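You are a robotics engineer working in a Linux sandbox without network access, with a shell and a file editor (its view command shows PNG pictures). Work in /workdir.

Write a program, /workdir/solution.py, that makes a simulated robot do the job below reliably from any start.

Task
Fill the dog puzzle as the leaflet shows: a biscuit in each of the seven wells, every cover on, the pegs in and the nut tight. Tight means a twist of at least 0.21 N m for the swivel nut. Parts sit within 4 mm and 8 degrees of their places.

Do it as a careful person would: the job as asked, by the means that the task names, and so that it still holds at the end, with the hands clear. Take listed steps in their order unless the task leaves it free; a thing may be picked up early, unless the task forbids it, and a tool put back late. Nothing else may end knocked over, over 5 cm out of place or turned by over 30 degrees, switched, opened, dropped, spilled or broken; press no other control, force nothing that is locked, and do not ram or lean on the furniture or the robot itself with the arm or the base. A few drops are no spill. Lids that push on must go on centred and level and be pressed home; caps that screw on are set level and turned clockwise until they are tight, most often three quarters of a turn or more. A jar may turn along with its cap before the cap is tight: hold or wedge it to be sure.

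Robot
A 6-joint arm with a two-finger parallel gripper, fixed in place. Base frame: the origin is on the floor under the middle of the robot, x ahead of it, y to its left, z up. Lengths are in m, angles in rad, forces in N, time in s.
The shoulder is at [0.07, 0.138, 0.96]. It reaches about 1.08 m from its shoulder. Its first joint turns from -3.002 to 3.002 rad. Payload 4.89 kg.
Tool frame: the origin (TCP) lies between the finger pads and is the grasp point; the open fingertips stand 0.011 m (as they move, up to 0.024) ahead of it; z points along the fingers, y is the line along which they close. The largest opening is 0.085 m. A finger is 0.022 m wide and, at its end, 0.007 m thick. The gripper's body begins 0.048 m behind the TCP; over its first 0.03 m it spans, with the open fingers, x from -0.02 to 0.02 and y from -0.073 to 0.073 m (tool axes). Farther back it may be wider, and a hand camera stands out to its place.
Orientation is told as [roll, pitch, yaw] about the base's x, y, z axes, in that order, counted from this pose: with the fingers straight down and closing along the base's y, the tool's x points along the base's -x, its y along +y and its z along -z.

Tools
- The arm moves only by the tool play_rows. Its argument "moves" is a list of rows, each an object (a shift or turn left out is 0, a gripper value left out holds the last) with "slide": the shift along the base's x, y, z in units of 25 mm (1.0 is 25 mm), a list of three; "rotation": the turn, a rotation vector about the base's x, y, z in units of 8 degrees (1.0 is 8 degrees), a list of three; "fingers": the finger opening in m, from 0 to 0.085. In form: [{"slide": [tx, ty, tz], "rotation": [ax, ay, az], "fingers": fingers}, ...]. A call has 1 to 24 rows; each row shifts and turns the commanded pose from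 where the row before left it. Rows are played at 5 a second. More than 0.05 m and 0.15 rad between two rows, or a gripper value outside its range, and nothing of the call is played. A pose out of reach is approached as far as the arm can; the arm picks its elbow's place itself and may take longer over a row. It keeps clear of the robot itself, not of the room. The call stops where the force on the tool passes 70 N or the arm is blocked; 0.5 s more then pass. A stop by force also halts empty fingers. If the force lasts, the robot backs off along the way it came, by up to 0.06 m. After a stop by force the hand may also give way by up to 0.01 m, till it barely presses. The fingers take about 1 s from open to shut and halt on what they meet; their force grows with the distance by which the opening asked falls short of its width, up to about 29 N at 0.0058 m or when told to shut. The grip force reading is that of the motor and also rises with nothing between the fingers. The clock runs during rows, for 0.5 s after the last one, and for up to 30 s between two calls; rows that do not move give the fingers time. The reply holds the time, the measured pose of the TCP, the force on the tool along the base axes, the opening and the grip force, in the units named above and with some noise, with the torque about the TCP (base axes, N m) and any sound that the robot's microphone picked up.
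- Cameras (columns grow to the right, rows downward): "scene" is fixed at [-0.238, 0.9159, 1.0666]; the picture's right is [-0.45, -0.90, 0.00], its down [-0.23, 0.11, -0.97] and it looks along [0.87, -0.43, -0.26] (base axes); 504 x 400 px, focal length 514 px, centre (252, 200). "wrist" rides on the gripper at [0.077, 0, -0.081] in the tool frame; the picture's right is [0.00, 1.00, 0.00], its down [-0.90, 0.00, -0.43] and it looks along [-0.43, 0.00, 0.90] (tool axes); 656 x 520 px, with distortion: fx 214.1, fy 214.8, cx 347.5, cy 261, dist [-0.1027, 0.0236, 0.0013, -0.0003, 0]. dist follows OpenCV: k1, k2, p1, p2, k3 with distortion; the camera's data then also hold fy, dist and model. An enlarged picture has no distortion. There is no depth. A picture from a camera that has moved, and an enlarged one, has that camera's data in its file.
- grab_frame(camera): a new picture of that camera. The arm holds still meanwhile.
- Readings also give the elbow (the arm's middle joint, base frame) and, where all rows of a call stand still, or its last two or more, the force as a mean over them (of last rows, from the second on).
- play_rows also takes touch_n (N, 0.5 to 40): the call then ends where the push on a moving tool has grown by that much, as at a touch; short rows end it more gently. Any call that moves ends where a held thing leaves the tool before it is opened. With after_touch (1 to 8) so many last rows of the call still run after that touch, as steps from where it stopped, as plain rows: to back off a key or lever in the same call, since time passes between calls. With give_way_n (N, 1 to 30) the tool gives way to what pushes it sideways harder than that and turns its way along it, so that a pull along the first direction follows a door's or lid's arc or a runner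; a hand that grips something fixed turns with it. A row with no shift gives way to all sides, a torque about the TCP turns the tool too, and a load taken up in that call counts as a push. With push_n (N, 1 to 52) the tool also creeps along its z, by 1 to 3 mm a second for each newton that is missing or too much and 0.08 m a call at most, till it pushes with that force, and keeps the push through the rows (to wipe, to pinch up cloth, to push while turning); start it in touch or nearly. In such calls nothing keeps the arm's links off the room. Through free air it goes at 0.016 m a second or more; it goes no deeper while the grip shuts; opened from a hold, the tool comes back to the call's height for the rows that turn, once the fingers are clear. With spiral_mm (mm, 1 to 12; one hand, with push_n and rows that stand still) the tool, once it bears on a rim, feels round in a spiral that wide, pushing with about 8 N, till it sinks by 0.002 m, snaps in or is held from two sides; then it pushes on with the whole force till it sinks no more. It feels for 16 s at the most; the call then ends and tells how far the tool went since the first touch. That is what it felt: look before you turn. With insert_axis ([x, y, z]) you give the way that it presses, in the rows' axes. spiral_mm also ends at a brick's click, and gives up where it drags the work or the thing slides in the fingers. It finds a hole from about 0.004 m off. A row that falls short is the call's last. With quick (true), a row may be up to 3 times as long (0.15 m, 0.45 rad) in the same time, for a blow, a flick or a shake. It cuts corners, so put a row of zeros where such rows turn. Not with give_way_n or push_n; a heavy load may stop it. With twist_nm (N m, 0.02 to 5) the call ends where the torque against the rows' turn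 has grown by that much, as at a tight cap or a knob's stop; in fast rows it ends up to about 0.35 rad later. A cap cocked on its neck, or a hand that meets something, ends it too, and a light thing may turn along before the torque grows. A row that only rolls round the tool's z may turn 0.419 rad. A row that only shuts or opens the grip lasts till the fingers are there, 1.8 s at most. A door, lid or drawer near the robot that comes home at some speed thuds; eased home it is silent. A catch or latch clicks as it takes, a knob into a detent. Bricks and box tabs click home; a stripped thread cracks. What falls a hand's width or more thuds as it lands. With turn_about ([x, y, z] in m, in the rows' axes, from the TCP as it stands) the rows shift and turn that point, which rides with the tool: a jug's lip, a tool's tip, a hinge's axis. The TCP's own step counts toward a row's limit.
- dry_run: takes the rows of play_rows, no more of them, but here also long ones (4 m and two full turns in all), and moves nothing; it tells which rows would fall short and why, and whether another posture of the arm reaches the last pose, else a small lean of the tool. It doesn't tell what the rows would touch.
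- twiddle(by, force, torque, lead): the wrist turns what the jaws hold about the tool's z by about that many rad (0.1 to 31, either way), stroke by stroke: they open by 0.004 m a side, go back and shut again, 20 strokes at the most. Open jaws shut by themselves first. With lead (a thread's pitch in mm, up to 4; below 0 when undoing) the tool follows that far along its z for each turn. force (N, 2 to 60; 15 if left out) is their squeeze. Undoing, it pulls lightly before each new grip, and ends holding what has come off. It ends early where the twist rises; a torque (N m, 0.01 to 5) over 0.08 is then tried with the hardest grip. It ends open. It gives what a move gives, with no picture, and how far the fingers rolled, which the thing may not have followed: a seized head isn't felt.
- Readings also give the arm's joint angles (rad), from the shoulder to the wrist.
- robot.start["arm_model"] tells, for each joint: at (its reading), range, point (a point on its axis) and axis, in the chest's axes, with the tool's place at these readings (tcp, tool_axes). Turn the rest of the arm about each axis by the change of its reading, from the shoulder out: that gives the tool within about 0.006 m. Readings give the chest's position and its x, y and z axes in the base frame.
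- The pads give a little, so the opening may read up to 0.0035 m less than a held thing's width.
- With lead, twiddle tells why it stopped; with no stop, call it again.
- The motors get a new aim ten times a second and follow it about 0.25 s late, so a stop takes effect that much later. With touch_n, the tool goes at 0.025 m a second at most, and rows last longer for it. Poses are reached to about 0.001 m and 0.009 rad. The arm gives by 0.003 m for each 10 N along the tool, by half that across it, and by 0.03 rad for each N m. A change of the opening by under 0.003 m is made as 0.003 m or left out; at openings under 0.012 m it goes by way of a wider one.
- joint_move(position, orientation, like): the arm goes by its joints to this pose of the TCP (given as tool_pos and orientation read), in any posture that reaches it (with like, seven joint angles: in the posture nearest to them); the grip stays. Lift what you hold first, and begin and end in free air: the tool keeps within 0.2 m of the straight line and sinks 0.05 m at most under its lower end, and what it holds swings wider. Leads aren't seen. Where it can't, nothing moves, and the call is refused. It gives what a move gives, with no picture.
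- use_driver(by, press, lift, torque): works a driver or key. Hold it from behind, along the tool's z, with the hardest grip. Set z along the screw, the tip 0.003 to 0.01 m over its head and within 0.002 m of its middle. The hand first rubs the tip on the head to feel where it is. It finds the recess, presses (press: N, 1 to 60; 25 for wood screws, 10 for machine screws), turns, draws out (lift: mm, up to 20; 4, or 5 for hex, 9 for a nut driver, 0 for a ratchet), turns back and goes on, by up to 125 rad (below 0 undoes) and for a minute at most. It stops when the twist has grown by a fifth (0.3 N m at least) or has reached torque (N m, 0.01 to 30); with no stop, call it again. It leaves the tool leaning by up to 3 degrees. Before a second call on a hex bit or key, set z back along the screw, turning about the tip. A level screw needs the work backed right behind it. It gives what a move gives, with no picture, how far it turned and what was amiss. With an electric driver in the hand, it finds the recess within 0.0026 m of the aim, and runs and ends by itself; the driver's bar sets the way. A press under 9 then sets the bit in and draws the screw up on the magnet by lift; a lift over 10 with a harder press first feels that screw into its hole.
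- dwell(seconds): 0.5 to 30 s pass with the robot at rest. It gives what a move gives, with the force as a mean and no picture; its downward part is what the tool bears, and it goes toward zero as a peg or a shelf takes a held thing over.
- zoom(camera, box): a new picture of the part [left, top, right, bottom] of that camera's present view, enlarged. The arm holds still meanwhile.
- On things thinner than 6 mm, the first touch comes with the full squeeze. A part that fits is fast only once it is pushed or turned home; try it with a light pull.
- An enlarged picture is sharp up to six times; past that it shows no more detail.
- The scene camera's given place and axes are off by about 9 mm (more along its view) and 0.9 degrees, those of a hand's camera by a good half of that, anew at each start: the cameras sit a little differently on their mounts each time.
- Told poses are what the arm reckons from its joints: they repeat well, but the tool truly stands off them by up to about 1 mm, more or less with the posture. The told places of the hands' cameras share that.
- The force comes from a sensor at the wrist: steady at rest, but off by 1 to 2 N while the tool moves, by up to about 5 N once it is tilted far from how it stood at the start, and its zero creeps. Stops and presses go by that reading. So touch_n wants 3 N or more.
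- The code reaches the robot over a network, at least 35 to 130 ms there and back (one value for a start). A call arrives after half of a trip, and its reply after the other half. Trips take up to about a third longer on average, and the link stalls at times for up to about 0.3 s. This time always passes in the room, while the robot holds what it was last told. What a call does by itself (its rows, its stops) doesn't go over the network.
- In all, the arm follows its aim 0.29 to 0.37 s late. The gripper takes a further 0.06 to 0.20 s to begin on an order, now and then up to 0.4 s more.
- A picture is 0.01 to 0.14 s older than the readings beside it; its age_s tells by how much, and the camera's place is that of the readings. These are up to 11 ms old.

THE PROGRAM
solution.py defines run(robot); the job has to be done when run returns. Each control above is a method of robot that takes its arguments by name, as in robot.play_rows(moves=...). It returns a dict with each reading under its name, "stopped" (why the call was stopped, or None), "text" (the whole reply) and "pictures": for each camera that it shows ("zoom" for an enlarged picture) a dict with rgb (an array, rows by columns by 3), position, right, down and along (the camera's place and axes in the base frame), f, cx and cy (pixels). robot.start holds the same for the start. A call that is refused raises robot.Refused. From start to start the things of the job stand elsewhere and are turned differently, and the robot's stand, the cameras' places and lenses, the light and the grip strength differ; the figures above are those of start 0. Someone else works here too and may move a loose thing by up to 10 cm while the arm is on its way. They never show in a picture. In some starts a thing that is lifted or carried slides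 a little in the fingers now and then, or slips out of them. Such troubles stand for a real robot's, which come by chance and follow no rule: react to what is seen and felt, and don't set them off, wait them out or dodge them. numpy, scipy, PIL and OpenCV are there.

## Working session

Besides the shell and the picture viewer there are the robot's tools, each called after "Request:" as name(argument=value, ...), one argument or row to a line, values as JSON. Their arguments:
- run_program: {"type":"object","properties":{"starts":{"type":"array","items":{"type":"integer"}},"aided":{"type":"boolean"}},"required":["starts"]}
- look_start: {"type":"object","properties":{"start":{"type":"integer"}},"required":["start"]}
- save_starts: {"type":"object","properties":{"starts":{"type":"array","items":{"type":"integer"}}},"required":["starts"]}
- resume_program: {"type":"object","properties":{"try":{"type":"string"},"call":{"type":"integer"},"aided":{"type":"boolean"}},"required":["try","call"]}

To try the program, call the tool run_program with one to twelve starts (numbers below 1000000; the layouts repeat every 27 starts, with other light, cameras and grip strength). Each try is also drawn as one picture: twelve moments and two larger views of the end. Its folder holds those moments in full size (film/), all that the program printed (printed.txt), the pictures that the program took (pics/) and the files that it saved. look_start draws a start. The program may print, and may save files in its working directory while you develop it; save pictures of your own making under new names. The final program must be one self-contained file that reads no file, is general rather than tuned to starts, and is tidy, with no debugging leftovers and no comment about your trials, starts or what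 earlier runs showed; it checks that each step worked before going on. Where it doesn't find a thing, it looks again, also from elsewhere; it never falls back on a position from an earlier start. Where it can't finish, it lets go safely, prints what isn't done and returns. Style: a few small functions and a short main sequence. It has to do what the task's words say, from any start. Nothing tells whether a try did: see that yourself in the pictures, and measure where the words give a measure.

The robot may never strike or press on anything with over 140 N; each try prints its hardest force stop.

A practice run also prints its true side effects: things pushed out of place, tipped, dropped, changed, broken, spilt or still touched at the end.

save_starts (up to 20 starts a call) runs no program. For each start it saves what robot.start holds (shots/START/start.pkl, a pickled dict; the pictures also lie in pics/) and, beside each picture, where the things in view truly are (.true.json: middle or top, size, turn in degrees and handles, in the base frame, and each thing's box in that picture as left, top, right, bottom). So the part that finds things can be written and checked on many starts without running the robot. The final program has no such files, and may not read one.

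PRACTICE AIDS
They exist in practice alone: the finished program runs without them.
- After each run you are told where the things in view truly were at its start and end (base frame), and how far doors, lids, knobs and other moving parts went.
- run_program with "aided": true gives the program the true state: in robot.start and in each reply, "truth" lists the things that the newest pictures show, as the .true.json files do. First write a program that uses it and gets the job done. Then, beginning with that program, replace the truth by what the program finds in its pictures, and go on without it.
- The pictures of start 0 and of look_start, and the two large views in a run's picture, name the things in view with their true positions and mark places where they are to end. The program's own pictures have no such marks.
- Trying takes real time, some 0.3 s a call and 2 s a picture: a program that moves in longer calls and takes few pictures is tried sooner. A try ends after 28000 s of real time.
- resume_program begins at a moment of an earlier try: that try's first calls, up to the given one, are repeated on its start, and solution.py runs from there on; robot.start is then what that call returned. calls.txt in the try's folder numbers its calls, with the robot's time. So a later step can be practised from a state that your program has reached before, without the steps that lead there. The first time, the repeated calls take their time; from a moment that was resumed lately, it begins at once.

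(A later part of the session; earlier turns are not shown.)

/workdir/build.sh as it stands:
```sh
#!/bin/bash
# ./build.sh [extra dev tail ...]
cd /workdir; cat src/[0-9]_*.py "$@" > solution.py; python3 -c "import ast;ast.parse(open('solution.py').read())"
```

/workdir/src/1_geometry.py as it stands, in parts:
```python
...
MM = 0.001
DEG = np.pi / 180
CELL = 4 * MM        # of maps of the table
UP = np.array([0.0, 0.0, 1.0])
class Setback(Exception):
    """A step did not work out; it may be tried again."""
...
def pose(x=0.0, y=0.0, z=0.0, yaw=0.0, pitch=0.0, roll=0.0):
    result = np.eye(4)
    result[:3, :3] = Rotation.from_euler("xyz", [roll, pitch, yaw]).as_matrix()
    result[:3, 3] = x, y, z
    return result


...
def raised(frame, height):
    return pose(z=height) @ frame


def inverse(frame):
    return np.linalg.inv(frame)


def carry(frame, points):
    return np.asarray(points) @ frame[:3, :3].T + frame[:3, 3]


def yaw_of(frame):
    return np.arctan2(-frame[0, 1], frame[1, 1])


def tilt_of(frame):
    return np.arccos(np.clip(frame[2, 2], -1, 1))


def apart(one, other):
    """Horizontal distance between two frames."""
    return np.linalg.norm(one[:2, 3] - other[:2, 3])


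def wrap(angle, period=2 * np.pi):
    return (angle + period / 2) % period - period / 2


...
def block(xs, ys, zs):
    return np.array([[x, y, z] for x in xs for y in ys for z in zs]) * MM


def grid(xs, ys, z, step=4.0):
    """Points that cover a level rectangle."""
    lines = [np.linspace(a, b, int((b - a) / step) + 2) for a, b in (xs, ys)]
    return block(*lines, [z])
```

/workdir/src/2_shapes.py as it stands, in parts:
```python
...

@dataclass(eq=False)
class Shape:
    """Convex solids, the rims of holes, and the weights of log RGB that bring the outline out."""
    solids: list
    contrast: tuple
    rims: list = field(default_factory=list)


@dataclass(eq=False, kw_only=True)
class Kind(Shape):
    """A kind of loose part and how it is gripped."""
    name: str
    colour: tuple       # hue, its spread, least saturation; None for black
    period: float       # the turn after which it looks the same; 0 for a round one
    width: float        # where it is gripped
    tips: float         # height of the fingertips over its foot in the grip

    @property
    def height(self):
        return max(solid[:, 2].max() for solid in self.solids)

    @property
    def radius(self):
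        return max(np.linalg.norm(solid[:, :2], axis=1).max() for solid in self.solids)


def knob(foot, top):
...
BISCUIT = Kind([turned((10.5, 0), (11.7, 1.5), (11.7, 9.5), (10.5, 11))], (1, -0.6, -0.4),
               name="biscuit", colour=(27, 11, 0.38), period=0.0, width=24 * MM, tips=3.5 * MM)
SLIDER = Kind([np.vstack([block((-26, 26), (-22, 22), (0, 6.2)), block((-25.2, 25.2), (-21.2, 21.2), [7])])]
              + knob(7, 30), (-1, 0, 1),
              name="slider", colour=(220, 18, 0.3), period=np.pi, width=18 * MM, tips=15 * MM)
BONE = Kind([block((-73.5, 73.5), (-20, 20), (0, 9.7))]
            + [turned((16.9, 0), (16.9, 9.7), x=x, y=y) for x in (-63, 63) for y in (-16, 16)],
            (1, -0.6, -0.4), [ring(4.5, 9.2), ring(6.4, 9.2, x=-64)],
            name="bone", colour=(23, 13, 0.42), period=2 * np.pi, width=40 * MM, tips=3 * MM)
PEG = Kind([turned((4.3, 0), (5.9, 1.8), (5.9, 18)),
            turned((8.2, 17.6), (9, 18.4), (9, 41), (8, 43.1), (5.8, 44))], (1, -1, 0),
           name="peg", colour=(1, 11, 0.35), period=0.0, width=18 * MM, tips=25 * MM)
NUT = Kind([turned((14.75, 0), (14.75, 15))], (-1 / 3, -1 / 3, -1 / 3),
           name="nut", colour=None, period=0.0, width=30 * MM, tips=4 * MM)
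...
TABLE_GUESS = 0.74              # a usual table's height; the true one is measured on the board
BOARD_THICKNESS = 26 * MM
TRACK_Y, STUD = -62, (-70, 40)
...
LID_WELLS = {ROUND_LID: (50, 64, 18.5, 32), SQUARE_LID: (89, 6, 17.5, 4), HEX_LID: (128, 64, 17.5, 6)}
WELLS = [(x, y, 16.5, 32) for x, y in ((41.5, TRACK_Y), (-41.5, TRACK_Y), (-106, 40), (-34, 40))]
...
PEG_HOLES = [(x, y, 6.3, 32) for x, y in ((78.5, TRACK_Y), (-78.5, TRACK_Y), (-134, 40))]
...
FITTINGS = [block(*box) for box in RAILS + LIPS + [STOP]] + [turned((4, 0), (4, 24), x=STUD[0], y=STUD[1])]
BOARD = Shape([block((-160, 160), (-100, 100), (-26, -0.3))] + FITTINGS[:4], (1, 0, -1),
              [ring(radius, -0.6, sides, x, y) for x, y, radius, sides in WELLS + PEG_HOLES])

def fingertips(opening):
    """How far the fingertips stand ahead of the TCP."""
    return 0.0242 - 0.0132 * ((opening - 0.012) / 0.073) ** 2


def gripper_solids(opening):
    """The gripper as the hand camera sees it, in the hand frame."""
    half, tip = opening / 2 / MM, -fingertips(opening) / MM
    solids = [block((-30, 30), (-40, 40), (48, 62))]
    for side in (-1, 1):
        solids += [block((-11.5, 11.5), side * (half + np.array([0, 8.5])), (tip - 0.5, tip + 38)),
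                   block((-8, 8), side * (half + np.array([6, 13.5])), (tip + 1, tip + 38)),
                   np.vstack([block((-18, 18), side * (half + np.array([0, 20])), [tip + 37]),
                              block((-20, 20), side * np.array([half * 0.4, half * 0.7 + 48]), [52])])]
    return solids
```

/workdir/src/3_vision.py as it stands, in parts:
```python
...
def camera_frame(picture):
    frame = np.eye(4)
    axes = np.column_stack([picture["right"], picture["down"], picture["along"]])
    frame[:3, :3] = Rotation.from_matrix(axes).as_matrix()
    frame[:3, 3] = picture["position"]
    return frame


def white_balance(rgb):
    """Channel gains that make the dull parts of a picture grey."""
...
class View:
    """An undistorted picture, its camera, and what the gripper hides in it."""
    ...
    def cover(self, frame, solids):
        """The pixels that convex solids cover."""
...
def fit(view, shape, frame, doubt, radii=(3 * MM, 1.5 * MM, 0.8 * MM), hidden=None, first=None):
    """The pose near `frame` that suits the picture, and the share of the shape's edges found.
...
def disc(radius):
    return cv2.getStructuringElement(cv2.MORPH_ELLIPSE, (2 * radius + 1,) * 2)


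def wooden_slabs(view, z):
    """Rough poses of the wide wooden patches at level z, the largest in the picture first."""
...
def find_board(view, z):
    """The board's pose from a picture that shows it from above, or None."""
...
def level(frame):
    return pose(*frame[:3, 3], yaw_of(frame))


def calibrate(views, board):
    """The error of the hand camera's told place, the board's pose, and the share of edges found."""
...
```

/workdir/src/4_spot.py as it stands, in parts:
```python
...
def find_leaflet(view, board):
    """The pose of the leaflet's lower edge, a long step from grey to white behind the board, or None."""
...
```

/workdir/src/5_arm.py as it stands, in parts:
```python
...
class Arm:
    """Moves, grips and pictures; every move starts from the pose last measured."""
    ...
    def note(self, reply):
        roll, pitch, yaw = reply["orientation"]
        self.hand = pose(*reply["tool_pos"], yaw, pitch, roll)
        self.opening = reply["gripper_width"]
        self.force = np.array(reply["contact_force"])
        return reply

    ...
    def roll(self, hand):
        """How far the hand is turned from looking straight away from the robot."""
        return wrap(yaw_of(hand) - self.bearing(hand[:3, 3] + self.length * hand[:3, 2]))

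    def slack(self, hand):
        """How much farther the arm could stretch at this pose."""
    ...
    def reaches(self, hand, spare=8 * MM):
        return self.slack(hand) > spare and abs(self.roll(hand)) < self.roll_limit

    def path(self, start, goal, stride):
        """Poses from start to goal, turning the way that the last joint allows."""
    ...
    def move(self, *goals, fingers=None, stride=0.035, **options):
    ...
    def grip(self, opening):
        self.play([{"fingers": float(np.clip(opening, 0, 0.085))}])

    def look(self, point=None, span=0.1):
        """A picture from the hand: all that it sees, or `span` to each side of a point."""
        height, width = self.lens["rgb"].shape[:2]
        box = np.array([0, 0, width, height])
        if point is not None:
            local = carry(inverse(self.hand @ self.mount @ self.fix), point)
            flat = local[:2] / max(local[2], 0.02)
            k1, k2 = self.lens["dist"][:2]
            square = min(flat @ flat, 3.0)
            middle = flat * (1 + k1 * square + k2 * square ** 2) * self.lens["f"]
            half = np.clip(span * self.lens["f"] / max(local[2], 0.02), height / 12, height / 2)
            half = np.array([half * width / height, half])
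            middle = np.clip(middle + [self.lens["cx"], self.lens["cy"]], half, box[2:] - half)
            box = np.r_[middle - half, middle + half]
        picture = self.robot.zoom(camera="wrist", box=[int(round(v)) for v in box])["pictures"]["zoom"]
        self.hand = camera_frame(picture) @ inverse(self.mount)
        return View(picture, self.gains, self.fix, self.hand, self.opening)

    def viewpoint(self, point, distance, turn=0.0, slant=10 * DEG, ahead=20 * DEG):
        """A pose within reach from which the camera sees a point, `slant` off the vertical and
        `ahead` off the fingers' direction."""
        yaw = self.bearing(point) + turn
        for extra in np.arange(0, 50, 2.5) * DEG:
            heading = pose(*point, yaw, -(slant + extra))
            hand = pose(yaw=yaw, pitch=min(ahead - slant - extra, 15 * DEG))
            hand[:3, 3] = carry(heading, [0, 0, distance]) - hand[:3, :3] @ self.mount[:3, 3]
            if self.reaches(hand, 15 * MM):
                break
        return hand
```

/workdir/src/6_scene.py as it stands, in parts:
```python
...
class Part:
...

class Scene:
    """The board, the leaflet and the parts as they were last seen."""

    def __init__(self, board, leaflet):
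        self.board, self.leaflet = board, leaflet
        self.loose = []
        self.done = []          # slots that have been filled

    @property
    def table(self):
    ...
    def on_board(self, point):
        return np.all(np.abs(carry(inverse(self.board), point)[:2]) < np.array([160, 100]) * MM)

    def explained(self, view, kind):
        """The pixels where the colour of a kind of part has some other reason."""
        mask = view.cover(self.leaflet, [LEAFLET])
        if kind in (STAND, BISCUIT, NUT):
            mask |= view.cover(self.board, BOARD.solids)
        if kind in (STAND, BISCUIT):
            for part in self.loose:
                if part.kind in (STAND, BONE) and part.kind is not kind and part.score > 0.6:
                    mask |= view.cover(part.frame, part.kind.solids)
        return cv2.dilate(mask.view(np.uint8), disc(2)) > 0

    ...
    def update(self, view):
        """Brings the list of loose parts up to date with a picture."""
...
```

```bash
cd /workdir; python3 - <<'E'
s=open('src/2_shapes.py').read()
s=s.replace('''width=24 * MM, tips=3.5 * MM''','width=24 * MM, tips=4.5 * MM').replace("tips=25 * MM","tips=31.5 * MM").replace("tips=15 * MM","tips=15.5 * MM").replace("width=40 * MM, tips=3 * MM","width=40 * MM, tips=3.5 * MM")
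s=s.replace('''

def fingertips(opening):''','''

@dataclass(eq=False)
class Slot:
    """Where on the board a part belongs, and where it is set down to get there."""
    name: str
    kind: Kind
    place: np.ndarray
    entry: np.ndarray


def slot(name, kind, x, y, z, entry=None):
    place = pose(x * MM, y * MM, z * MM)
    return Slot(name, kind, place, place if entry is None else pose(*np.multiply(entry, MM)))


SLOTS = [slot(f"biscuit {n + 1}", BISCUIT, x, y, -18) for n, (x, y, _, _) in enumerate(WELLS)]
SLOTS += [slot(f"slider {n + 1}", SLIDER, side * 41.5, TRACK_Y, 0, (side * 108, TRACK_Y, 0))
          for n, side in enumerate((1, -1))]
SLOTS += [slot("bone", BONE, *STUD, 0)]
SLOTS += [slot(f"peg {n + 1}", PEG, x, y, z) for n, ((x, y, _, _), z) in enumerate(zip(PEG_HOLES, (-18, -18, -8)))]
SLOTS += [slot("nut", NUT, *STUD, 10, (*STUD, 20))]
SLOTS += [slot(kind.name, kind, x, y, -5.3) for kind, (x, y, _, _) in LID_WELLS.items()]


def fingertips(opening):''')
s+='''

def gripper_boxes(opening):
    """Lowest and highest corners of boxes round the fingers, the wrist, its plug and the camera."""
    solids = gripper_solids(opening) + [block((-45, 45), (-45, 45), [75]), block((30, 65), (-20, 20), [52]),
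                                        block((-108, -40), (-25, 25), [62])]
    return np.array([(solid.min(0), solid.max(0)) for solid in solids])
'''
s=s.replace("(tip + 1, tip + 38)","(tip + 3, tip + 38)")
open('src/2_shapes.py','w').write(s)

s=open('src/6_scene.py').read()
s=s.replace('''class Scene:''','''def roof(frame, solid):
    """Points over the footprint of a convex solid, at the height of its top."""
    corners = carry(frame, solid)
    hull = cv2.convexHull(corners[:, :2].astype(np.float32))[:, 0].astype(float)
    rim = np.vstack([np.linspace(a, b, int(np.linalg.norm(b - a) / CELL) + 1, endpoint=False)
                     for a, b in zip(hull, np.roll(hull, -1, 0))])
    rings = np.linspace(0, 1, int(np.ptp(hull, axis=0).min() / 0.012) + 2)[:, None, None]
    points = (rim.mean(0) + rings * (rim - rim.mean(0))).reshape(-1, 2)
    return np.c_[points, np.full(len(points), corners[:, 2].max())]


class Scene:''')
s=s.replace('''        self.done = []          # slots that have been filled
''','''        self.done = []          # slots that have been filled
        self.bumps = []         # points where the fingers met something unseen
''')
s=s.replace('''    def explained(self''','''    def covers(self):
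        """The parts that have been put on top of the board."""
        return [Part(slot.kind, self.board @ slot.place) for slot in self.done if slot.kind is not BISCUIT]

    def leaflet_points(self):
        points = grid((0, 146), (-225, 225), 0, step=6)
        return carry(self.leaflet, points + np.outer(points[:, 0], UP) * 270 / 146 - [10 * MM, 0, 0])

    def obstacles(self, without=None):
        """Points on top of all that the gripper has to keep clear of."""
        parts = [part for part in self.loose if part is not without and part.score > 0.6] + self.covers()
        return np.vstack([self.leaflet_points(), carry(self.board, grid((-160, 160), (-100, 100), 0, step=7))]
                         + [roof(self.board, solid) for solid in FITTINGS] + self.bumps
                         + [roof(part.frame, solid) for part in parts for solid in part.kind.solids])

    def explained(self''')
s=s.replace('''        return cv2.dilate(mask''','''        for part in self.covers():
            mask |= view.cover(part.frame, part.kind.solids)
        return cv2.dilate(mask''')
open('src/6_scene.py','w').write(s)
E
cat > src/7_plan.py <<'E'


# ---------------------------------------------------------------- choosing grips and ways

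OPEN_BY = 14 * MM       # how much wider than a part the fingers come down on it
LET_GO_BY = 7 * MM
CARRY = 76 * MM         # height over the table that clears all but the leaflet
TURNS = np.arange(-180, 180, 15) * DEG


def clearance(hand, opening, points):
    """How far the gripper keeps from the points; room underneath it counts six times."""
    local = carry(inverse(hand), points[np.abs(points[:, :2] - hand[:2, 3]).max(1) < 0.19])
    boxes = gripper_boxes(opening)
    gaps = np.maximum(boxes[:, 0, None] - local, 0)
    gaps[..., :2] += np.maximum(local[:, :2] - boxes[:, 1, None, :2], 0)
    return np.sqrt((gaps ** 2 @ [1, 1, 36]).min(initial=1))


def lowest(hand, opening):
    """The height of the gripper's lowest corner."""
    boxes = gripper_boxes(opening)
    return (np.minimum(boxes[:, 0] * hand[2, :3], boxes[:, 1] * hand[2, :3]).sum(1)).min() + hand[2, 3]


def grip_on(kind, turn, lean):
    """The pose of the hand that holds a part, in the part's frame."""
    pivot = kind.tips + 5 * MM + max(11 * MM * abs(np.sin(lean)) - 1.5 * MM, 0)
    return pose(z=pivot, yaw=turn, pitch=lean) @ pose(z=fingertips(kind.width) - 5 * MM)


def above(hand, opening, z):
    """The hand, lifted if need be so that it stays above the level z."""
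    return raised(hand, max(z - lowest(hand, opening), 0))


def awkwardness(arm, hand, opening, points):
    """What speaks against a pose of the hand; infinite where it will not do."""
    if not (arm.reaches(hand) and arm.reaches(raised(hand, CARRY), 4 * MM)):
        return np.inf
    room = clearance(hand, opening, points)
    if room < 2 * MM:
        return np.inf
    return 40 * MM / min(room, 12 * MM) + abs(arm.roll(hand)) * 0.8 + 0.06 / min(arm.slack(hand), 0.03)


def plan(arm, scene, part, targets, period, leans):
    """The hand's poses for taking a part and for setting it on one of the targets, or None.

    The part may end turned from a target by any multiple of `period`, or freely if that is 0.
    """
    kind, points = part.kind, scene.obstacles(without=part)
    turns = np.array([0, np.pi]) if kind is BONE else TURNS
    unmatched = np.abs(wrap(turns[:, None] - turns, period)) > DEG if period else False
    least, best = np.inf, None
    for lean in leans:
        extra = abs(lean) / DEG * 0.5
        if extra + 10 > least:
            break
        grips = [grip_on(kind, turn, lean) for turn in turns]
        takes = [part.frame @ grip for grip in grips]
        take_costs = np.array([awkwardness(arm, hand, kind.width + OPEN_BY, points) for hand in takes])
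        for target in targets if np.isfinite(take_costs).any() else []:
            puts = [target @ grip for grip in grips]
            if scene.on_board(target[:3, 3]):
                puts = [above(hand, kind.width, scene.board[2, 3] + 1.2 * MM) for hand in puts]
            put_costs = [awkwardness(arm, hand, kind.width + LET_GO_BY, points) for hand in puts]
            costs = np.where(unmatched, np.inf, take_costs[:, None] + put_costs) + extra
            i, j = np.unravel_index(costs.argmin(), costs.shape)
            if costs[i, j] < least:
                least, best = costs[i, j], (takes[i], puts[j])
    return best


def way(arm, scene, goal, z):
    """Poses that lead up to the level z, past the leaflet and on to the goal."""
    def inward(hand, distance):
        toward = arm.base[:2] - hand[:2, 3]
        return pose(*(toward * distance / np.linalg.norm(toward))) @ hand

    start, end = (raised(hand, max(z - hand[2, 3], 0)) for hand in (arm.hand, goal))
    points = scene.leaflet_points()
    options = []
    for detour in (0, 0.05, 0.1, 0.2):
        stops = [start] + ([inward(start, detour), inward(end, detour)] if detour else []) + [end]
        poses = [hand for a, b in zip(stops, stops[1:]) for hand in arm.path(a, b, 0.02)]
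        room = min(clearance(hand, 0.07, points) for hand in poses)
        options.append(((min(arm.slack(hand) for hand in poses) > 2 * MM, min(room, 15 * MM) - detour / 100), stops))
    return max(options, key=lambda option: option[0])[1] + [goal]
E
cat > src/8_job.py <<'E'


# ---------------------------------------------------------------- looking round

def locate_board(arm):
    """Finds the board and calibrates the hand camera on it."""
    z = TABLE_GUESS + BOARD_THICKNESS
    picture = arm.robot.start["pictures"]["scene"]
    hints = [slab[:3, 3] for slab in wooden_slabs(View(picture, white_balance(picture["rgb"])), z)[:2]]
    hints += [carry(pose(*arm.base[:2], z, bearing * DEG), [0.65, 0, 0]) for bearing in (0, 40, -40, 80, -80)]
    for hint in hints:
        arm.move(arm.viewpoint(hint, 0.38, slant=8 * DEG), fingers=0.085)
        arm.balance(hint)
        first = arm.look(hint, 0.24)
        board = find_board(first, z)
        if board is None:
            continue
        views = [first]
        for turn, slant, aside in ((0, 42, 0), (-75, 32, 0), (0, 8, 0.11), (0, 8, -0.11), (75, 32, 0)):
            arm.move(arm.viewpoint(board[:3, 3], 0.27, turn * DEG, slant * DEG) @ pose(y=aside))
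            views.append(arm.look(board[:3, 3], 0.19))
        fix, board, share = calibrate(views, board)
        say("cal", fix[:3, 3] / MM, board[:3, 3], yaw_of(board) / DEG, share)  #dev
        if share > 0.5:
            arm.fix = fix
            return board
    raise Setback("the board was not found")


def sweep(arm, board, bearings, slant=26 * DEG):
    """Yields pictures of the table, near and far, at bearings counted from the board's."""
    middle = np.arctan2(*(board[:2, 3] - arm.base[:2])[::-1])
    for bearing in bearings:
        line = pose(*arm.base[:2], board[2, 3] - BOARD_THICKNESS, middle + bearing * DEG)
        hand = arm.viewpoint(carry(line, [0.74, 0, 0]), 0.48, slant=slant, ahead=11 * DEG)
        arm.move(raised(arm.hand, max(hand[2, 3] - arm.hand[2, 3] - 0.1, 0)), hand, fingers=0.02)
        yield arm.look(carry(line, [0.62, 0, 0]), 0.24)
        yield arm.look(carry(line, [0.84, 0, 0]), 0.28)


def survey(arm):
    board = locate_board(arm)
    views = list(sweep(arm, board, (32, 0, -32)))
    leaflet = find_leaflet(views[3], board)
    if leaflet is None:
        raise Setback("the leaflet was not found")
    scene = Scene(board, leaflet)
    for view in views:
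        scene.update(view)
    return scene


# ---------------------------------------------------------------- the job

STANDING = np.array([4 * MM, 4 * MM, 0.02 * MM, 0.01 * DEG, 0.01 * DEG, 6 * DEG])
FREE = np.array([4 * MM, 4 * MM, 4 * MM, 8 * DEG, 8 * DEG, 6 * DEG])


def measure(view, part, doubt=STANDING, hidden=None):
    """A part's exact pose, and the share of its outline that was found there."""
    doubt = doubt * [1, 1, 1, 1, 1, 1 if part.kind.period else 1e-3]
    frames = [part.frame, part.frame @ pose(yaw=np.pi)][:1 + (part.kind is BONE)]
    return max((fit(view, part.kind, frame, doubt, np.array([4, 2, 1, 0.8]) * MM, hidden) for frame in frames),
               key=lambda result: result[1])


class Job:
    def __init__(self, arm, scene):
        self.arm, self.scene = arm, scene
        self.held = None        # the part in the hand, with its pose in the hand frame

    # ---- moving

    def travel(self, goal, fingers=None):
        z = self.scene.table + CARRY + (-self.held.frame[2, 3] if self.held else fingertips(0.03))
        stopped = self.arm.move(*way(self.arm, self.scene, goal, z), fingers=fingers)
        self.check_hold()
        if stopped:
            raise Setback(f"the arm was stopped ({stopped})")

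    def hover(self, hand):
        return raised(hand, max(self.scene.table + CARRY - lowest(hand, 0.03), 0))

    def settle(self, goal, within=0.45 * MM):
        """Goes to a pose and works off the joints' dead band."""
        for _ in range(4):
            self.arm.move(goal)
            if apart(self.arm.hand, goal) < within:
                break
        say("  settle", (self.arm.hand[:3, 3] - goal[:3, 3]) / MM, _)  #dev

    def check_hold(self):
        if self.held and self.arm.opening < self.held.kind.width - 5 * MM:
            name, self.held = self.held.kind.name, None
            raise Setback(f"the {name} slipped out of the fingers")

    # ---- taking

    def choose(self, kind):
        parts = [part for part in self.scene.loose if part.kind is kind]
        if not parts:
            raise Setback(f"no {kind.name} was found")
        return max(parts, key=lambda part: min(part.score, 0.8) - 0.1 * apart(part.frame, self.scene.board))

    def inspect(self, part, span):
        """Looks at a part from where the hand is; tells where it is now, to a fraction of a mm."""
        view = self.arm.look(part.middle, span)
        self.scene.update(view)
        near = [other for other in self.scene.loose if other.kind is part.kind and apart(other.frame, part.frame) < span]
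        if not near:
            raise Setback(f"the {part.kind.name} is not where it was")
        part = min(near, key=lambda other: apart(other.frame, part.frame))
        if part.kind is BISCUIT and not self.scene.on_board(part.middle):
            part.frame[2, 3] = self.scene.table + 4 * MM
        part.frame, share = measure(view, part)
        say("  seen", part.kind.name, part.frame[:3, 3], yaw_of(part.frame) / DEG, part.score, share)  #dev
        if share < 0.5:
            self.scene.loose.remove(part)
            raise Setback(f"what looked like a {part.kind.name} does not have its shape")
        return part

    def moves_for(self, part, slot):
        """The hand's poses for taking a part and putting it down, and whether that is in its slot."""
        leans = np.array([0] if part.kind is NUT else [0, -4, 4, -8, 8, -12, 12, -17, -22]) * DEG
        moves = plan(self.arm, self.scene, part, [self.scene.board @ slot.entry], part.kind.period, leans)
        if moves:
            return *moves, True
        moves = plan(self.arm, self.scene, part, [self.scene.board @ pose(38 * MM, 8 * MM)], 0,
                     np.array([0, -5, 5, -10, 10, -15, 15, -20, -25, -30]) * DEG)
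        if moves:
            return *moves, False
        raise Setback(f"the {part.kind.name} cannot be gripped where it lies")

    def take(self, slot):
        """Picks up a part for a slot; tells where the hand is to put it, and whether that is the slot."""
        arm, kind = self.arm, slot.kind
        part = self.choose(kind)
        take, put, direct = self.moves_for(part, slot)
        for _ in range(4):
            self.travel(self.hover(take), kind.width + OPEN_BY)
            part = self.inspect(part, 0.11 if kind is BONE else 0.09)
            take, put, direct = self.moves_for(part, slot)
            if apart(take, arm.hand) < 15 * MM and abs(arm.roll(take) - arm.roll(arm.hand)) < 35 * DEG:
                break
        else:
            raise Setback(f"the {kind.name} keeps moving")
        say("  plan", "roll", arm.roll(take) / DEG, arm.roll(put) / DEG, "lean", tilt_of(take) / DEG, direct)  #dev
        self.settle(self.hover(take), 1 * MM)
        if arm.move(raised(arm.hand, take[2, 3] - arm.hand[2, 3]), touch_n=5) and arm.hand[2, 3] > take[2, 3] + 2.5 * MM:
            raise Setback(f"the fingers met something beside the {kind.name}")
        arm.grip(0)
        say("  grip", arm.opening / MM, (arm.hand[:3, 3] - take[:3, 3]) / MM, arm.force)  #dev
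        self.scene.loose.remove(part)
        if abs(arm.opening - kind.width + 1 * MM) > 3 * MM:
            raise Setback(f"the fingers did not close on the {kind.name}")
        self.held = Part(kind, inverse(take) @ part.frame)
        aim = inverse(self.scene.board) @ put @ self.held.frame
        self.held.frame = inverse(arm.hand) @ part.frame
        self.held.frame[1, 3] = 0
        return aim, direct

    # ---- putting

    def sight(self, aim):
        """Measures the board and the held part afresh; tells the hand's pose that has the part at `aim`."""
        arm, scene, kind = self.arm, self.scene, self.held.kind
        part = Part(kind, arm.hand @ self.held.frame)
        view = arm.look(part.middle, kind.radius + 0.022)
        part.frame = arm.hand @ self.held.frame
        frame, share = measure(view, part)
        slid, better = measure(view, part, FREE)
        say("  held", *((np.r_[(inverse(part.frame) @ f)[:3, 3] / MM, Rotation.from_matrix((inverse(part.frame) @ f)[:3, :3]).as_rotvec() / DEG, s]) for f, s in ((frame, share), (slid, better))))  #dev
        if better > share + 0.15:
            frame, share = slid, better
        self.held.frame = inverse(arm.hand) @ frame
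        view = arm.look((scene.board @ aim)[:3, 3], 0.15)
        hidden = np.any([view.cover(other.frame, other.kind.solids) for other in scene.covers() + [Part(kind, frame)]], 0)
        hidden = cv2.dilate(hidden.view(np.uint8), disc(2)) > 0
        board, share = fit(view, BOARD, scene.board, [3 * MM, 3 * MM, 0.05 * MM, 0.01 * DEG, 0.01 * DEG, DEG], hidden=hidden)
        say("  board", (inverse(scene.board) @ board)[:3, 3] / MM, yaw_of(inverse(scene.board) @ board) / DEG, share)  #dev
        if share > 0.45:
            scene.board = level(board)
        return scene.board @ aim @ inverse(self.held.frame)

    def lower(self, aim):
        """Brings the held part down to `aim` by feel; tells how far above it the part has stopped."""
        arm, scene, kind = self.arm, self.scene, self.held.kind
        goal = scene.board @ aim @ inverse(self.held.frame)
        rim = max(scene.board[2, 3] + {BONE: 24 * MM, NUT: 24 * MM, SLIDER: 8 * MM}.get(kind, 0), (scene.board @ aim)[2, 3] + (18 * MM if kind is PEG else 0))
        depth = rim - (scene.board @ aim)[2, 3]
        self.travel(raised(goal, max(depth + 12 * MM, scene.table + CARRY - 25 * MM - (scene.board @ aim)[2, 3])))
        goal = self.sight(aim)
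        self.settle(raised(goal, depth + 4 * MM))
        stopped = arm.move(raised(arm.hand, goal[2, 3] - arm.hand[2, 3] - (0 if kind is BISCUIT else 3 * MM)), touch_n=4, stride=0.004)
        say("  down", (arm.hand[:3, 3] - goal[:3, 3]) / MM, arm.force, stopped)  #dev
        self.check_hold()
        return goal

    def press(self, force, **options):
        reply = self.arm.note(self.arm.robot.play_rows(moves=[{}] * 6, push_n=force, insert_axis=[0, 0, -1], **options))
        say("  press", reply["text"])  #dev

    def release(self):
        kind, self.held = self.held.kind, None
        self.arm.grip(kind.width + LET_GO_BY)
        self.arm.move(self.hover(self.arm.hand))

    def fill(self, slot):
        arm, scene, kind = self.arm, self.scene, slot.kind
        aim, direct = self.take(slot)
        goal = self.lower(aim)
        if not direct:
            self.release()
            scene.loose.append(Part(kind, scene.board @ aim))
            return self.fill(slot)
        if kind not in (BISCUIT, NUT) and arm.hand[2, 3] > goal[2, 3] + 2 * MM:
            self.press(10, spiral_mm=4)
            say("  after", (arm.hand[:3, 3] - goal[:3, 3]) / MM)  #dev
        if kind is SLIDER:
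            shift = (scene.board @ slot.place - scene.board @ slot.entry)[:3, 3]
            stopped = arm.shift(shift * 1.04, touch_n=8, stride=0.005)
            say("  slid", carry(inverse(scene.board @ slot.place), (arm.hand @ self.held.frame)[:3, 3]) / MM, arm.force, stopped)  #dev
        elif kind is NUT:
            for _ in range(4):
                reply = arm.note(arm.robot.twiddle(by=25, force=20, torque=0.3, lead=1.25))
                say("  twiddle", reply["text"])  #dev
        elif kind not in (BISCUIT, BONE):
            self.press(15)
            say("  after", (arm.hand[:3, 3] - goal[:3, 3]) / MM)  #dev
        self.release()
        scene.done.append(slot)
        arm.look((scene.board @ slot.place)[:3, 3], kind.radius + 0.025)
E
cat > src/9_main.py <<'E'


def say(*items):  #dev
    print(*(np.array2string(np.asarray(i), precision=4 if np.abs(i).max() < 1.1 and np.size(i) == 3 else 2, suppress_small=True) if isinstance(i, (np.ndarray, float, np.floating)) else i for i in items))  #dev


def run(robot):
    arm = Arm(robot)
    scene = survey(arm)
    job = Job(arm, scene)
    for slot in SLOTS:
        for attempt in range(3):
            say(slot.name)  #dev
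            try:
                job.fill(slot)
                break
            except Setback as trouble:
                print(f"{slot.name}: {trouble}")
                if job.held:
                    job.release()
                arm.grip(slot.kind.width + OPEN_BY)
                arm.move(job.hover(arm.hand))
    arm.move(raised(arm.hand, 0.1), arm.viewpoint(scene.board[:3, 3], 0.3))
    arm.look(scene.board[:3, 3], 0.18)
E
rm src/9_job.py
python3 - <<'E'
s=open('/workdir/src/5_arm.py').read()
a=s.index("    def look(self"); b=s.index("    def viewpoint")
s=s[:a]+'''    def picture(self, point, span):
        """A picture from the hand that shows `span` to each side of a point."""
        height, width = self.lens["rgb"].shape[:2]
        local = carry(inverse(self.hand @ self.mount @ self.fix), point)
        flat = local[:2] / max(local[2], 0.02)
        k1, k2 = self.lens["dist"][:2]
        square = min(flat @ flat, 3.0)
        middle = flat * (1 + k1 * square + k2 * square ** 2) * self.lens["f"]
        half = np.clip(span * self.lens["f"] / max(local[2], 0.02), height / 12, height / 2)
        half = np.array([half * width / height, half])
        middle = np.clip(middle + [self.lens["cx"], self.lens["cy"]], half, [width, height] - half)
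        box = [int(round(edge)) for edge in np.r_[middle - half, middle + half]]
        picture = self.robot.zoom(camera="wrist", box=box)["pictures"]["zoom"]
        self.hand = camera_frame(picture) @ inverse(self.mount)
        return picture

    def balance(self, point):
        """Sets the white balance on the table round a point."""
        self.gains = white_balance(self.picture(point, 0.22)["rgb"])

    def look(self, point, span):
        return View(self.picture(point, span), self.gains, self.fix, self.hand, self.opening)

'''+s[b:]
open('/workdir/src/5_arm.py','w').write(s)
E
./build.sh
```

```text
(no output)
```

Request:
run_program(
  starts=[7],
)

```text
start 7: the program ran to its end; ended at 609 s after 275 calls; force stops 0; side effects: dp biscuit broken; dp biscuit broken; dp biscuit broken; dp biscuit broken; dp biscuit broken; dp biscuit broken; picture: runs/010_start7/film.png
truly, at the start (base frame, m): dog puzzle board middle [0.472, 0.532, 0.765], turned -45.0 degrees; dog biscuit middle [0.133, 0.802, 0.749], turned -16.0 degrees; dog biscuit middle [0.177, 0.77, 0.749], turned 4.0 degrees; dog biscuit middle [0.22, 0.738, 0.749], turned 24.0 degrees; dog biscuit middle [0.264, 0.706, 0.749], turned 44.0 degrees; dog biscuit middle [0.186, 0.829, 0.749], turned 64.0 degrees; dog biscuit middle [0.23, 0.797, 0.749], turned 84.0 degrees; dog biscuit middle [0.273, 0.765, 0.749], turned 104.0 degrees; puzzle slider middle [0.387, 0.393, 0.755], turned -14.0 degrees; puzzle slider middle [0.681, 0.277, 0.755], turned -42.0 degrees; swivel bone middle [0.066, 0.698, 0.745], turned 139.0 degrees; locking peg middle [0.612, 0.602, 0.762], turned 91.0 degrees; locking peg middle [0.528, 0.247, 0.762], turned -82.0 degrees; locking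 peg middle [0.916, 0.36, 0.762], turned 33.0 degrees; round lid middle [0.633, 0.185, 0.757], turned -156.0 degrees; square lid middle [0.608, 0.33, 0.757], turned -140.0 degrees
truly, at the end (base frame, m): dog puzzle board middle [0.466, 0.531, 0.765], turned -45.0 degrees; dog biscuit middle [0.132, 0.802, 0.749], turned -16.0 degrees; dog biscuit middle [0.177, 0.77, 0.749], turned 4.0 degrees; dog biscuit middle [0.221, 0.738, 0.749], turned 24.0 degrees; dog biscuit middle [0.263, 0.706, 0.749], turned 44.0 degrees; dog biscuit middle [0.186, 0.829, 0.749], turned 64.0 degrees; dog biscuit middle [0.231, 0.797, 0.749], turned 84.0 degrees; dog biscuit middle [0.273, 0.765, 0.749], turned 104.0 degrees; puzzle slider middle [0.452, 0.458, 0.782], turned -45.0 degrees; puzzle slider middle [0.389, 0.521, 0.782], turned -45.0 degrees; swivel bone middle [0.066, 0.698, 0.745], turned 139.0 degrees; locking peg middle [0.478, 0.432, 0.771], turned 31.0 degrees; locking peg middle [0.528, 0.247, 0.762], turned -82.0 degrees; locking peg middle [0.916, 0.36, 0.762], turned 33.0 degrees; round lid middle [0.547, 0.541, 0.778], turned -126.0 degrees; square lid middle [0.534, 0.472, 0.778], turned -135.0 degrees
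 0.01]
elbow: [0.277, 0.151, 1.2928]
joints allow a turn about the tool's z of: [2.967, -2.967]
the tool went since the first touch: [-0.0014, -0.0009, 0.0]
chest position: [-0.0005, -0.0005, 0.9601]
chest axes: [[1.0, 0.0, 0.0004], [0.0, 1.0, 0.0004], [-0.0004, -0.0004, 1.0]]
  after [-0.83 -0.52 -1.33]
  press clock: 563.5
tool_pos: [0.5367, 0.4728, 0.8017]
orientation: [-0.002, 0.044, 0.571]
contact_force: [-11.5, -9.3, 14.8]
mean force: [-11.63, -8.94, 14.23]
ft_torque: [-0.12, 0.1, -0.05]
gripper_width: 0.0177
grip_force: 42.8
joint angles: [0.581, 0.67, 0.0, 1.578, 2.203, 1.571, 0.01]
elbow: [0.277, 0.151, 1.2928]
joints allow a turn about the tool's z of: [2.967, -2.967]
chest position: [-0.0006, -0.0006, 0.9601]
chest axes: [[1.0, 0.0, 0.0005], [0.0, 1.0, 0.0005], [-0.0005, -0.0005, 1.0]]
  after [-0.83 -0.62 -1.33]
hexagonal lid
  seen hexagonal lid [0.7284 0.1964 0.741 ] 40.42 0.98 0.91
  plan roll -9.87 -0.42 lean 0. True
  settle [-0.0933  0.216   0.2828] 0
  grip 17.7 [ 0.1067  0.616  -0.2279] [-0.1  0.1  0.1]
  held [-0.87 -0.49 -0.   -0.   -0.    0.37  0.74] [-0.35 -1.04 -1.96  0.34  0.78  0.35  1.  ]
  board [-0.63 -1.85 -0.01] -0.74 0.86
  settle [0.0523 0.7956 0.0478] 3
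  down [0.35 0.4  2.35] [ 0.6  0.4 -1.3] stopped in row 4: the force on the tool changed by as much as was asked; the commanded pose now lies on the row's line, as far along as the tool got
  press clock: 602.4
tool_pos: [0.6026, 0.4852, 0.802]
orientation: [0.023, 0.002, 0.506]
contact_force: [1.1, 2.1, 3.8]
mean force: [0.34, 0.43, 6.67]
ft_torque: [-0.01, -0.18, 0.01]
gripper_width: 0.0177
grip_force: 42.6
joint angles: [0.538, 0.761, 0.0, 1.417, 2.176, 1.548, 0.03]
elbow: [0.308, 0.156, 1.2678]
joints allow a turn about the tool's z of: [2.967, -2.967]
the tool went since the first touch: [-0.0007, -0.0001, 0.0]
chest position: [-0.0002, -0.0002, 0.9601]
chest axes: [[1.0, 0.0, 0.0001], [0.0, 1.0, 0.0], [-0.0001, 0.0, 1.0]]
  after [-0.35  0.3  -1.55]
  press clock: 604.3
tool_pos: [0.6021, 0.4853, 0.8015]
orientation: [0.017, 0.0, 0.506]
contact_force: [-0.8, 0.0, 14.1]
mean force: [-1.03, 0.17, 12.83]
ft_torque: [-0.18, -0.19, -0.02]
gripper_width: 0.0177
grip_force: 42.7
joint angles: [0.539, 0.761, 0.0, 1.417, 2.18, 1.553, 0.033]
elbow: [0.3079, 0.1571, 1.268]
joints allow a turn about the tool's z of: [2.967, -2.967]
chest position: [-0.0004, -0.0004, 0.9601]
chest axes: [[1.0, 0.0, 0.0003], [0.0, 1.0, 0.0002], [-0.0003, -0.0002, 1.0]]
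  after [-0.85  0.4  -2.05]
```

```bash
cd /workdir; grep -v -E '^(tool_pos|orientation|contact_force|ft_torque|gripper_width|grip_force|joint angles|elbow|joints allow|chest)' runs/010_start7/printed.txt | cut -c1-190 | sed 's/stopped in row.*changed by as much.*/TOUCH/' | head -150
```

```text
cal [ 6.16 -3.52 -0.69] [0.4718 0.5318 0.7672] -44.98 0.74
biscuit 1
  seen biscuit [0.2635 0.7058 0.7452] -0. 0.95 0.53
  plan roll -3.4 7.47 lean 0. False
  settle [-0.243   0.561  -0.0332] 1
  grip 17.7 [-0.643   0.261   0.3219] [-0.2 -0.4  0.8]
biscuit 1: the fingers did not close on the biscuit
biscuit 1
  seen biscuit [0.2733 0.7647 0.7452] -0. 0.94 0.51
  plan roll -4.69 7.47 lean 0. False
  settle [-0.0911  0.1183 -0.3332] 1
  grip 17.9 [-0.2911  0.3183  0.3218] [-0.4  0.   0.4]
biscuit 1: the fingers did not close on the biscuit
biscuit 1
  seen biscuit [0.2201 0.7376 0.7452] -0. 0.95 0.51
  plan roll 7.48 7.47 lean 0. False
  settle [ 0.9173  0.3492 -0.1332] 0
  grip 17.7 [1.12 0.55 0.82] [0.2 0.1 0.9]
biscuit 1: the fingers did not close on the biscuit
biscuit 2
  seen biscuit [0.2301 0.7964 0.7452] -0. 0.93 0.51
  plan roll 6.53 7.47 lean 0. False
  settle [ 0.7617  0.2021 -0.2332] 0
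  grip 18.5 [0.5617 0.5021 0.2218] [-0.1  0.5  0.9]
biscuit 2: the fingers did not close on the biscuit
biscuit 2
  seen biscuit [0.1767 0.7694 0.7452] -0. 0.95 0.49
biscuit 2: what looked like a biscuit does not have its shape
biscuit 2
  seen biscuit [0.1864 0.8283 0.7452] 0. 0.93 0.43
biscuit 2: what looked like a biscuit does not have its shape
biscuit 3
  seen biscuit [0.1766 0.7697 0.7452] 0. 0.95 0.49
biscuit 3: what looked like a biscuit does not have its shape
biscuit 3
  seen biscuit [0.1866 0.8283 0.7452] 0. 0.93 0.47
biscuit 3: what looked like a biscuit does not have its shape
biscuit 3
  seen biscuit [0.1767 0.7695 0.7452] -0. 0.95 0.51
  plan roll 3.54 40.46 lean 0. True
  settle [-0.4157  0.2771  0.6668] 1
  grip 18.7 [ 0.0843  0.0771 -0.2778] [-0.3  0.3  0.3]
biscuit 3: the fingers did not close on the biscuit
biscuit 4
  seen biscuit [0.1867 0.8282 0.7452] 0. 0.93 0.49
biscuit 4: what looked like a biscuit does not have its shape
biscuit 4
  seen biscuit [0.1325 0.8016 0.7452] -0. 0.95 0.53
  plan roll -0.24 -43.75 lean 0. True
  settle [-0.2138 -0.0106 -0.0332] 1
  grip 17.7 [-0.2138 -0.2106 -0.378 ] [-0.3  0.2  1. ]
biscuit 4: the fingers did not close on the biscuit
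biscuit 4
  seen biscuit [0.2182 0.738  0.7452] -0. 0.71 0.38
biscuit 4: what looked like a biscuit does not have its shape
biscuit 5
  seen biscuit [0.1864 0.8284 0.7452] 0. 0.93 0.47
biscuit 5: what looked like a biscuit does not have its shape
biscuit 5
  seen biscuit [0.1791 0.7688 0.7452] 0. 0.77 0.42
biscuit 5: what looked like a biscuit does not have its shape
biscuit 5
  seen biscuit [0.2606 0.7071 0.7452] -0. 0.72 0.38
biscuit 5: what looked like a biscuit does not have its shape
biscuit 6
  seen biscuit [0.1861 0.8283 0.7452] 0. 0.94 0.45
biscuit 6: what looked like a biscuit does not have its shape
biscuit 6
  seen biscuit [0.2707 0.7653 0.7452] -0. 0.72 0.4
biscuit 6: what looked like a biscuit does not have its shape
biscuit 6
  seen biscuit [0.1865 0.8281 0.7452] 0. 0.94 0.45
biscuit 6: what looked like a biscuit does not have its shape
biscuit 7
  seen biscuit [0.2706 0.7658 0.7452] -0. 0.72 0.4
biscuit 7: what looked like a biscuit does not have its shape
biscuit 7
  seen biscuit [0.1863 0.8282 0.7452] 0. 0.94 0.45
biscuit 7: what looked like a biscuit does not have its shape
biscuit 7
  seen biscuit [0.2707 0.7656 0.7452] -0. 0.72 0.36
biscuit 7: what looked like a biscuit does not have its shape
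slider 1
  seen slider [0.3864 0.3928 0.7412] 165.66 0.93 0.73
  plan roll 25.59 -0.01 lean 0. True
  settle [ 0.4723 -0.1157  0.3667] 2
  grip 17.7 [ 0.2723 -0.2157  0.559 ] [0.5 0.2 0.4]
  held [-0.66  0.2  -0.   -0.    0.   -0.11  0.71] [-0.77 -0.58 -1.18 -1.66  0.07  0.03  0.96]
  board [ 0.6666  0.0685 -0.0591] 0.07 0.61
  settle [-0.5547 -0.313  -0.7311] 3
  down [ 0.5453 -0.213   0.7689] [0.3 1.  0.7] TOUCH
  slid [-0.7285 -0.5138  0.1735] [ 4.4 -4.   0. ] None
slider 2
  seen slider [0.681  0.2771 0.7412] 138.19 0.97 0.91
  plan roll 35.49 -5.33 lean 0. True
  settle [-0.1705 -0.319   0.4258] 1
  grip 17.7 [ 0.03  0.08 -1.18] [ 0.   1.2 -0.4]
  held [-0.91  0.01 -0.   -0.   -0.   -0.24  0.66] [-0.8  -0.88 -0.28 -4.31  0.21 -0.37  0.98]
  board [-0.6551  0.0402 -0.0744] -0.2 0.72
  settle [ 0.2435  0.087  -0.664 ] 0
  down [0.64 0.29 2.34] [ 0.   0.6 -0.2] TOUCH
  press clock: 242.3
mean force: [-0.58, 0.83, 7.11]
the tool went since the first touch: [-0.001, -0.0058, -0.0012]
  after [-0.16 -5.61  1.04]
  slid [-5.63 -3.21  1.11] [-0.4  0.6  0.5] TOUCH
bone
bone: the bone cannot be gripped where it lies
bone
bone: the bone cannot be gripped where it lies
bone
bone: the bone cannot be gripped where it lies
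peg 1
  seen peg [0.6112 0.6008 0.7411] -0. 0.9 0.5
  plan roll 6.99 -47.94 lean 0. True
  settle [-0.2359 -0.3175  0.4002] 1
  grip 17.7 [ 0.0641 -0.0175  0.0884] [-0.4  0.1  0.2]
  held [ 0.62  0.45 -0.    0.   -0.    0.    0.62] [ 1.7   1.55 -2.67  0.58  0.69 -0.    0.98]
  board [-0.2  -2.18 -0.01] 0.51 0.93
  settle [-0.6457  0.5468 -0.1479] 3
  down [ 0.45  0.25 13.45] [ 0.4  0.6 -0.5] TOUCH
  press clock: 280.9
mean force: [1.35, -0.5, 6.51]
the tool went since the first touch: [0.0019, 0.0011, 0.0002]
stopped in row 6: it sank and bears again, or is held from two sides; the commanded pose is now the measured one
  after [ 2.35  1.45 -1.95]
  press clock: 282.8
mean force: [-3.93, -1.56, 14.11]
  after [ 2.65  1.65 -2.05]
peg 2
  seen peg [0.5271 0.246  0.7411] 0. 0.91 0.44
peg 2: what looked like a peg does not have its shape
peg 2
  seen peg [0.9151 0.3597 0.7411] -0. 0.9 0.48
peg 2: what looked like a peg does not have its shape
peg 2
peg 2: no peg was found
peg 3
peg 3: no peg was found
peg 3
peg 3: no peg was found
peg 3
peg 3: no peg was found
nut
  seen nut [0.4697 0.3224 0.7411] -0. 0.96 0.9
  plan roll 6.68 -1.33 lean 0. True
  settle [ 0.5945 -0.4865  0.0087] 0
  grip 29.9 [ 0.1945 -0.1865  0.2105] [-0.3  0.8  0.6]
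  held [ 0.14 -0.77 -0.   -0.    0.    0.    0.77] [ 1.05 -0.26 -1.33 -0.15 -0.17  0.    0.96]
  board [-0.2034  0.7536 -0.0812] 0.27 0.8
```

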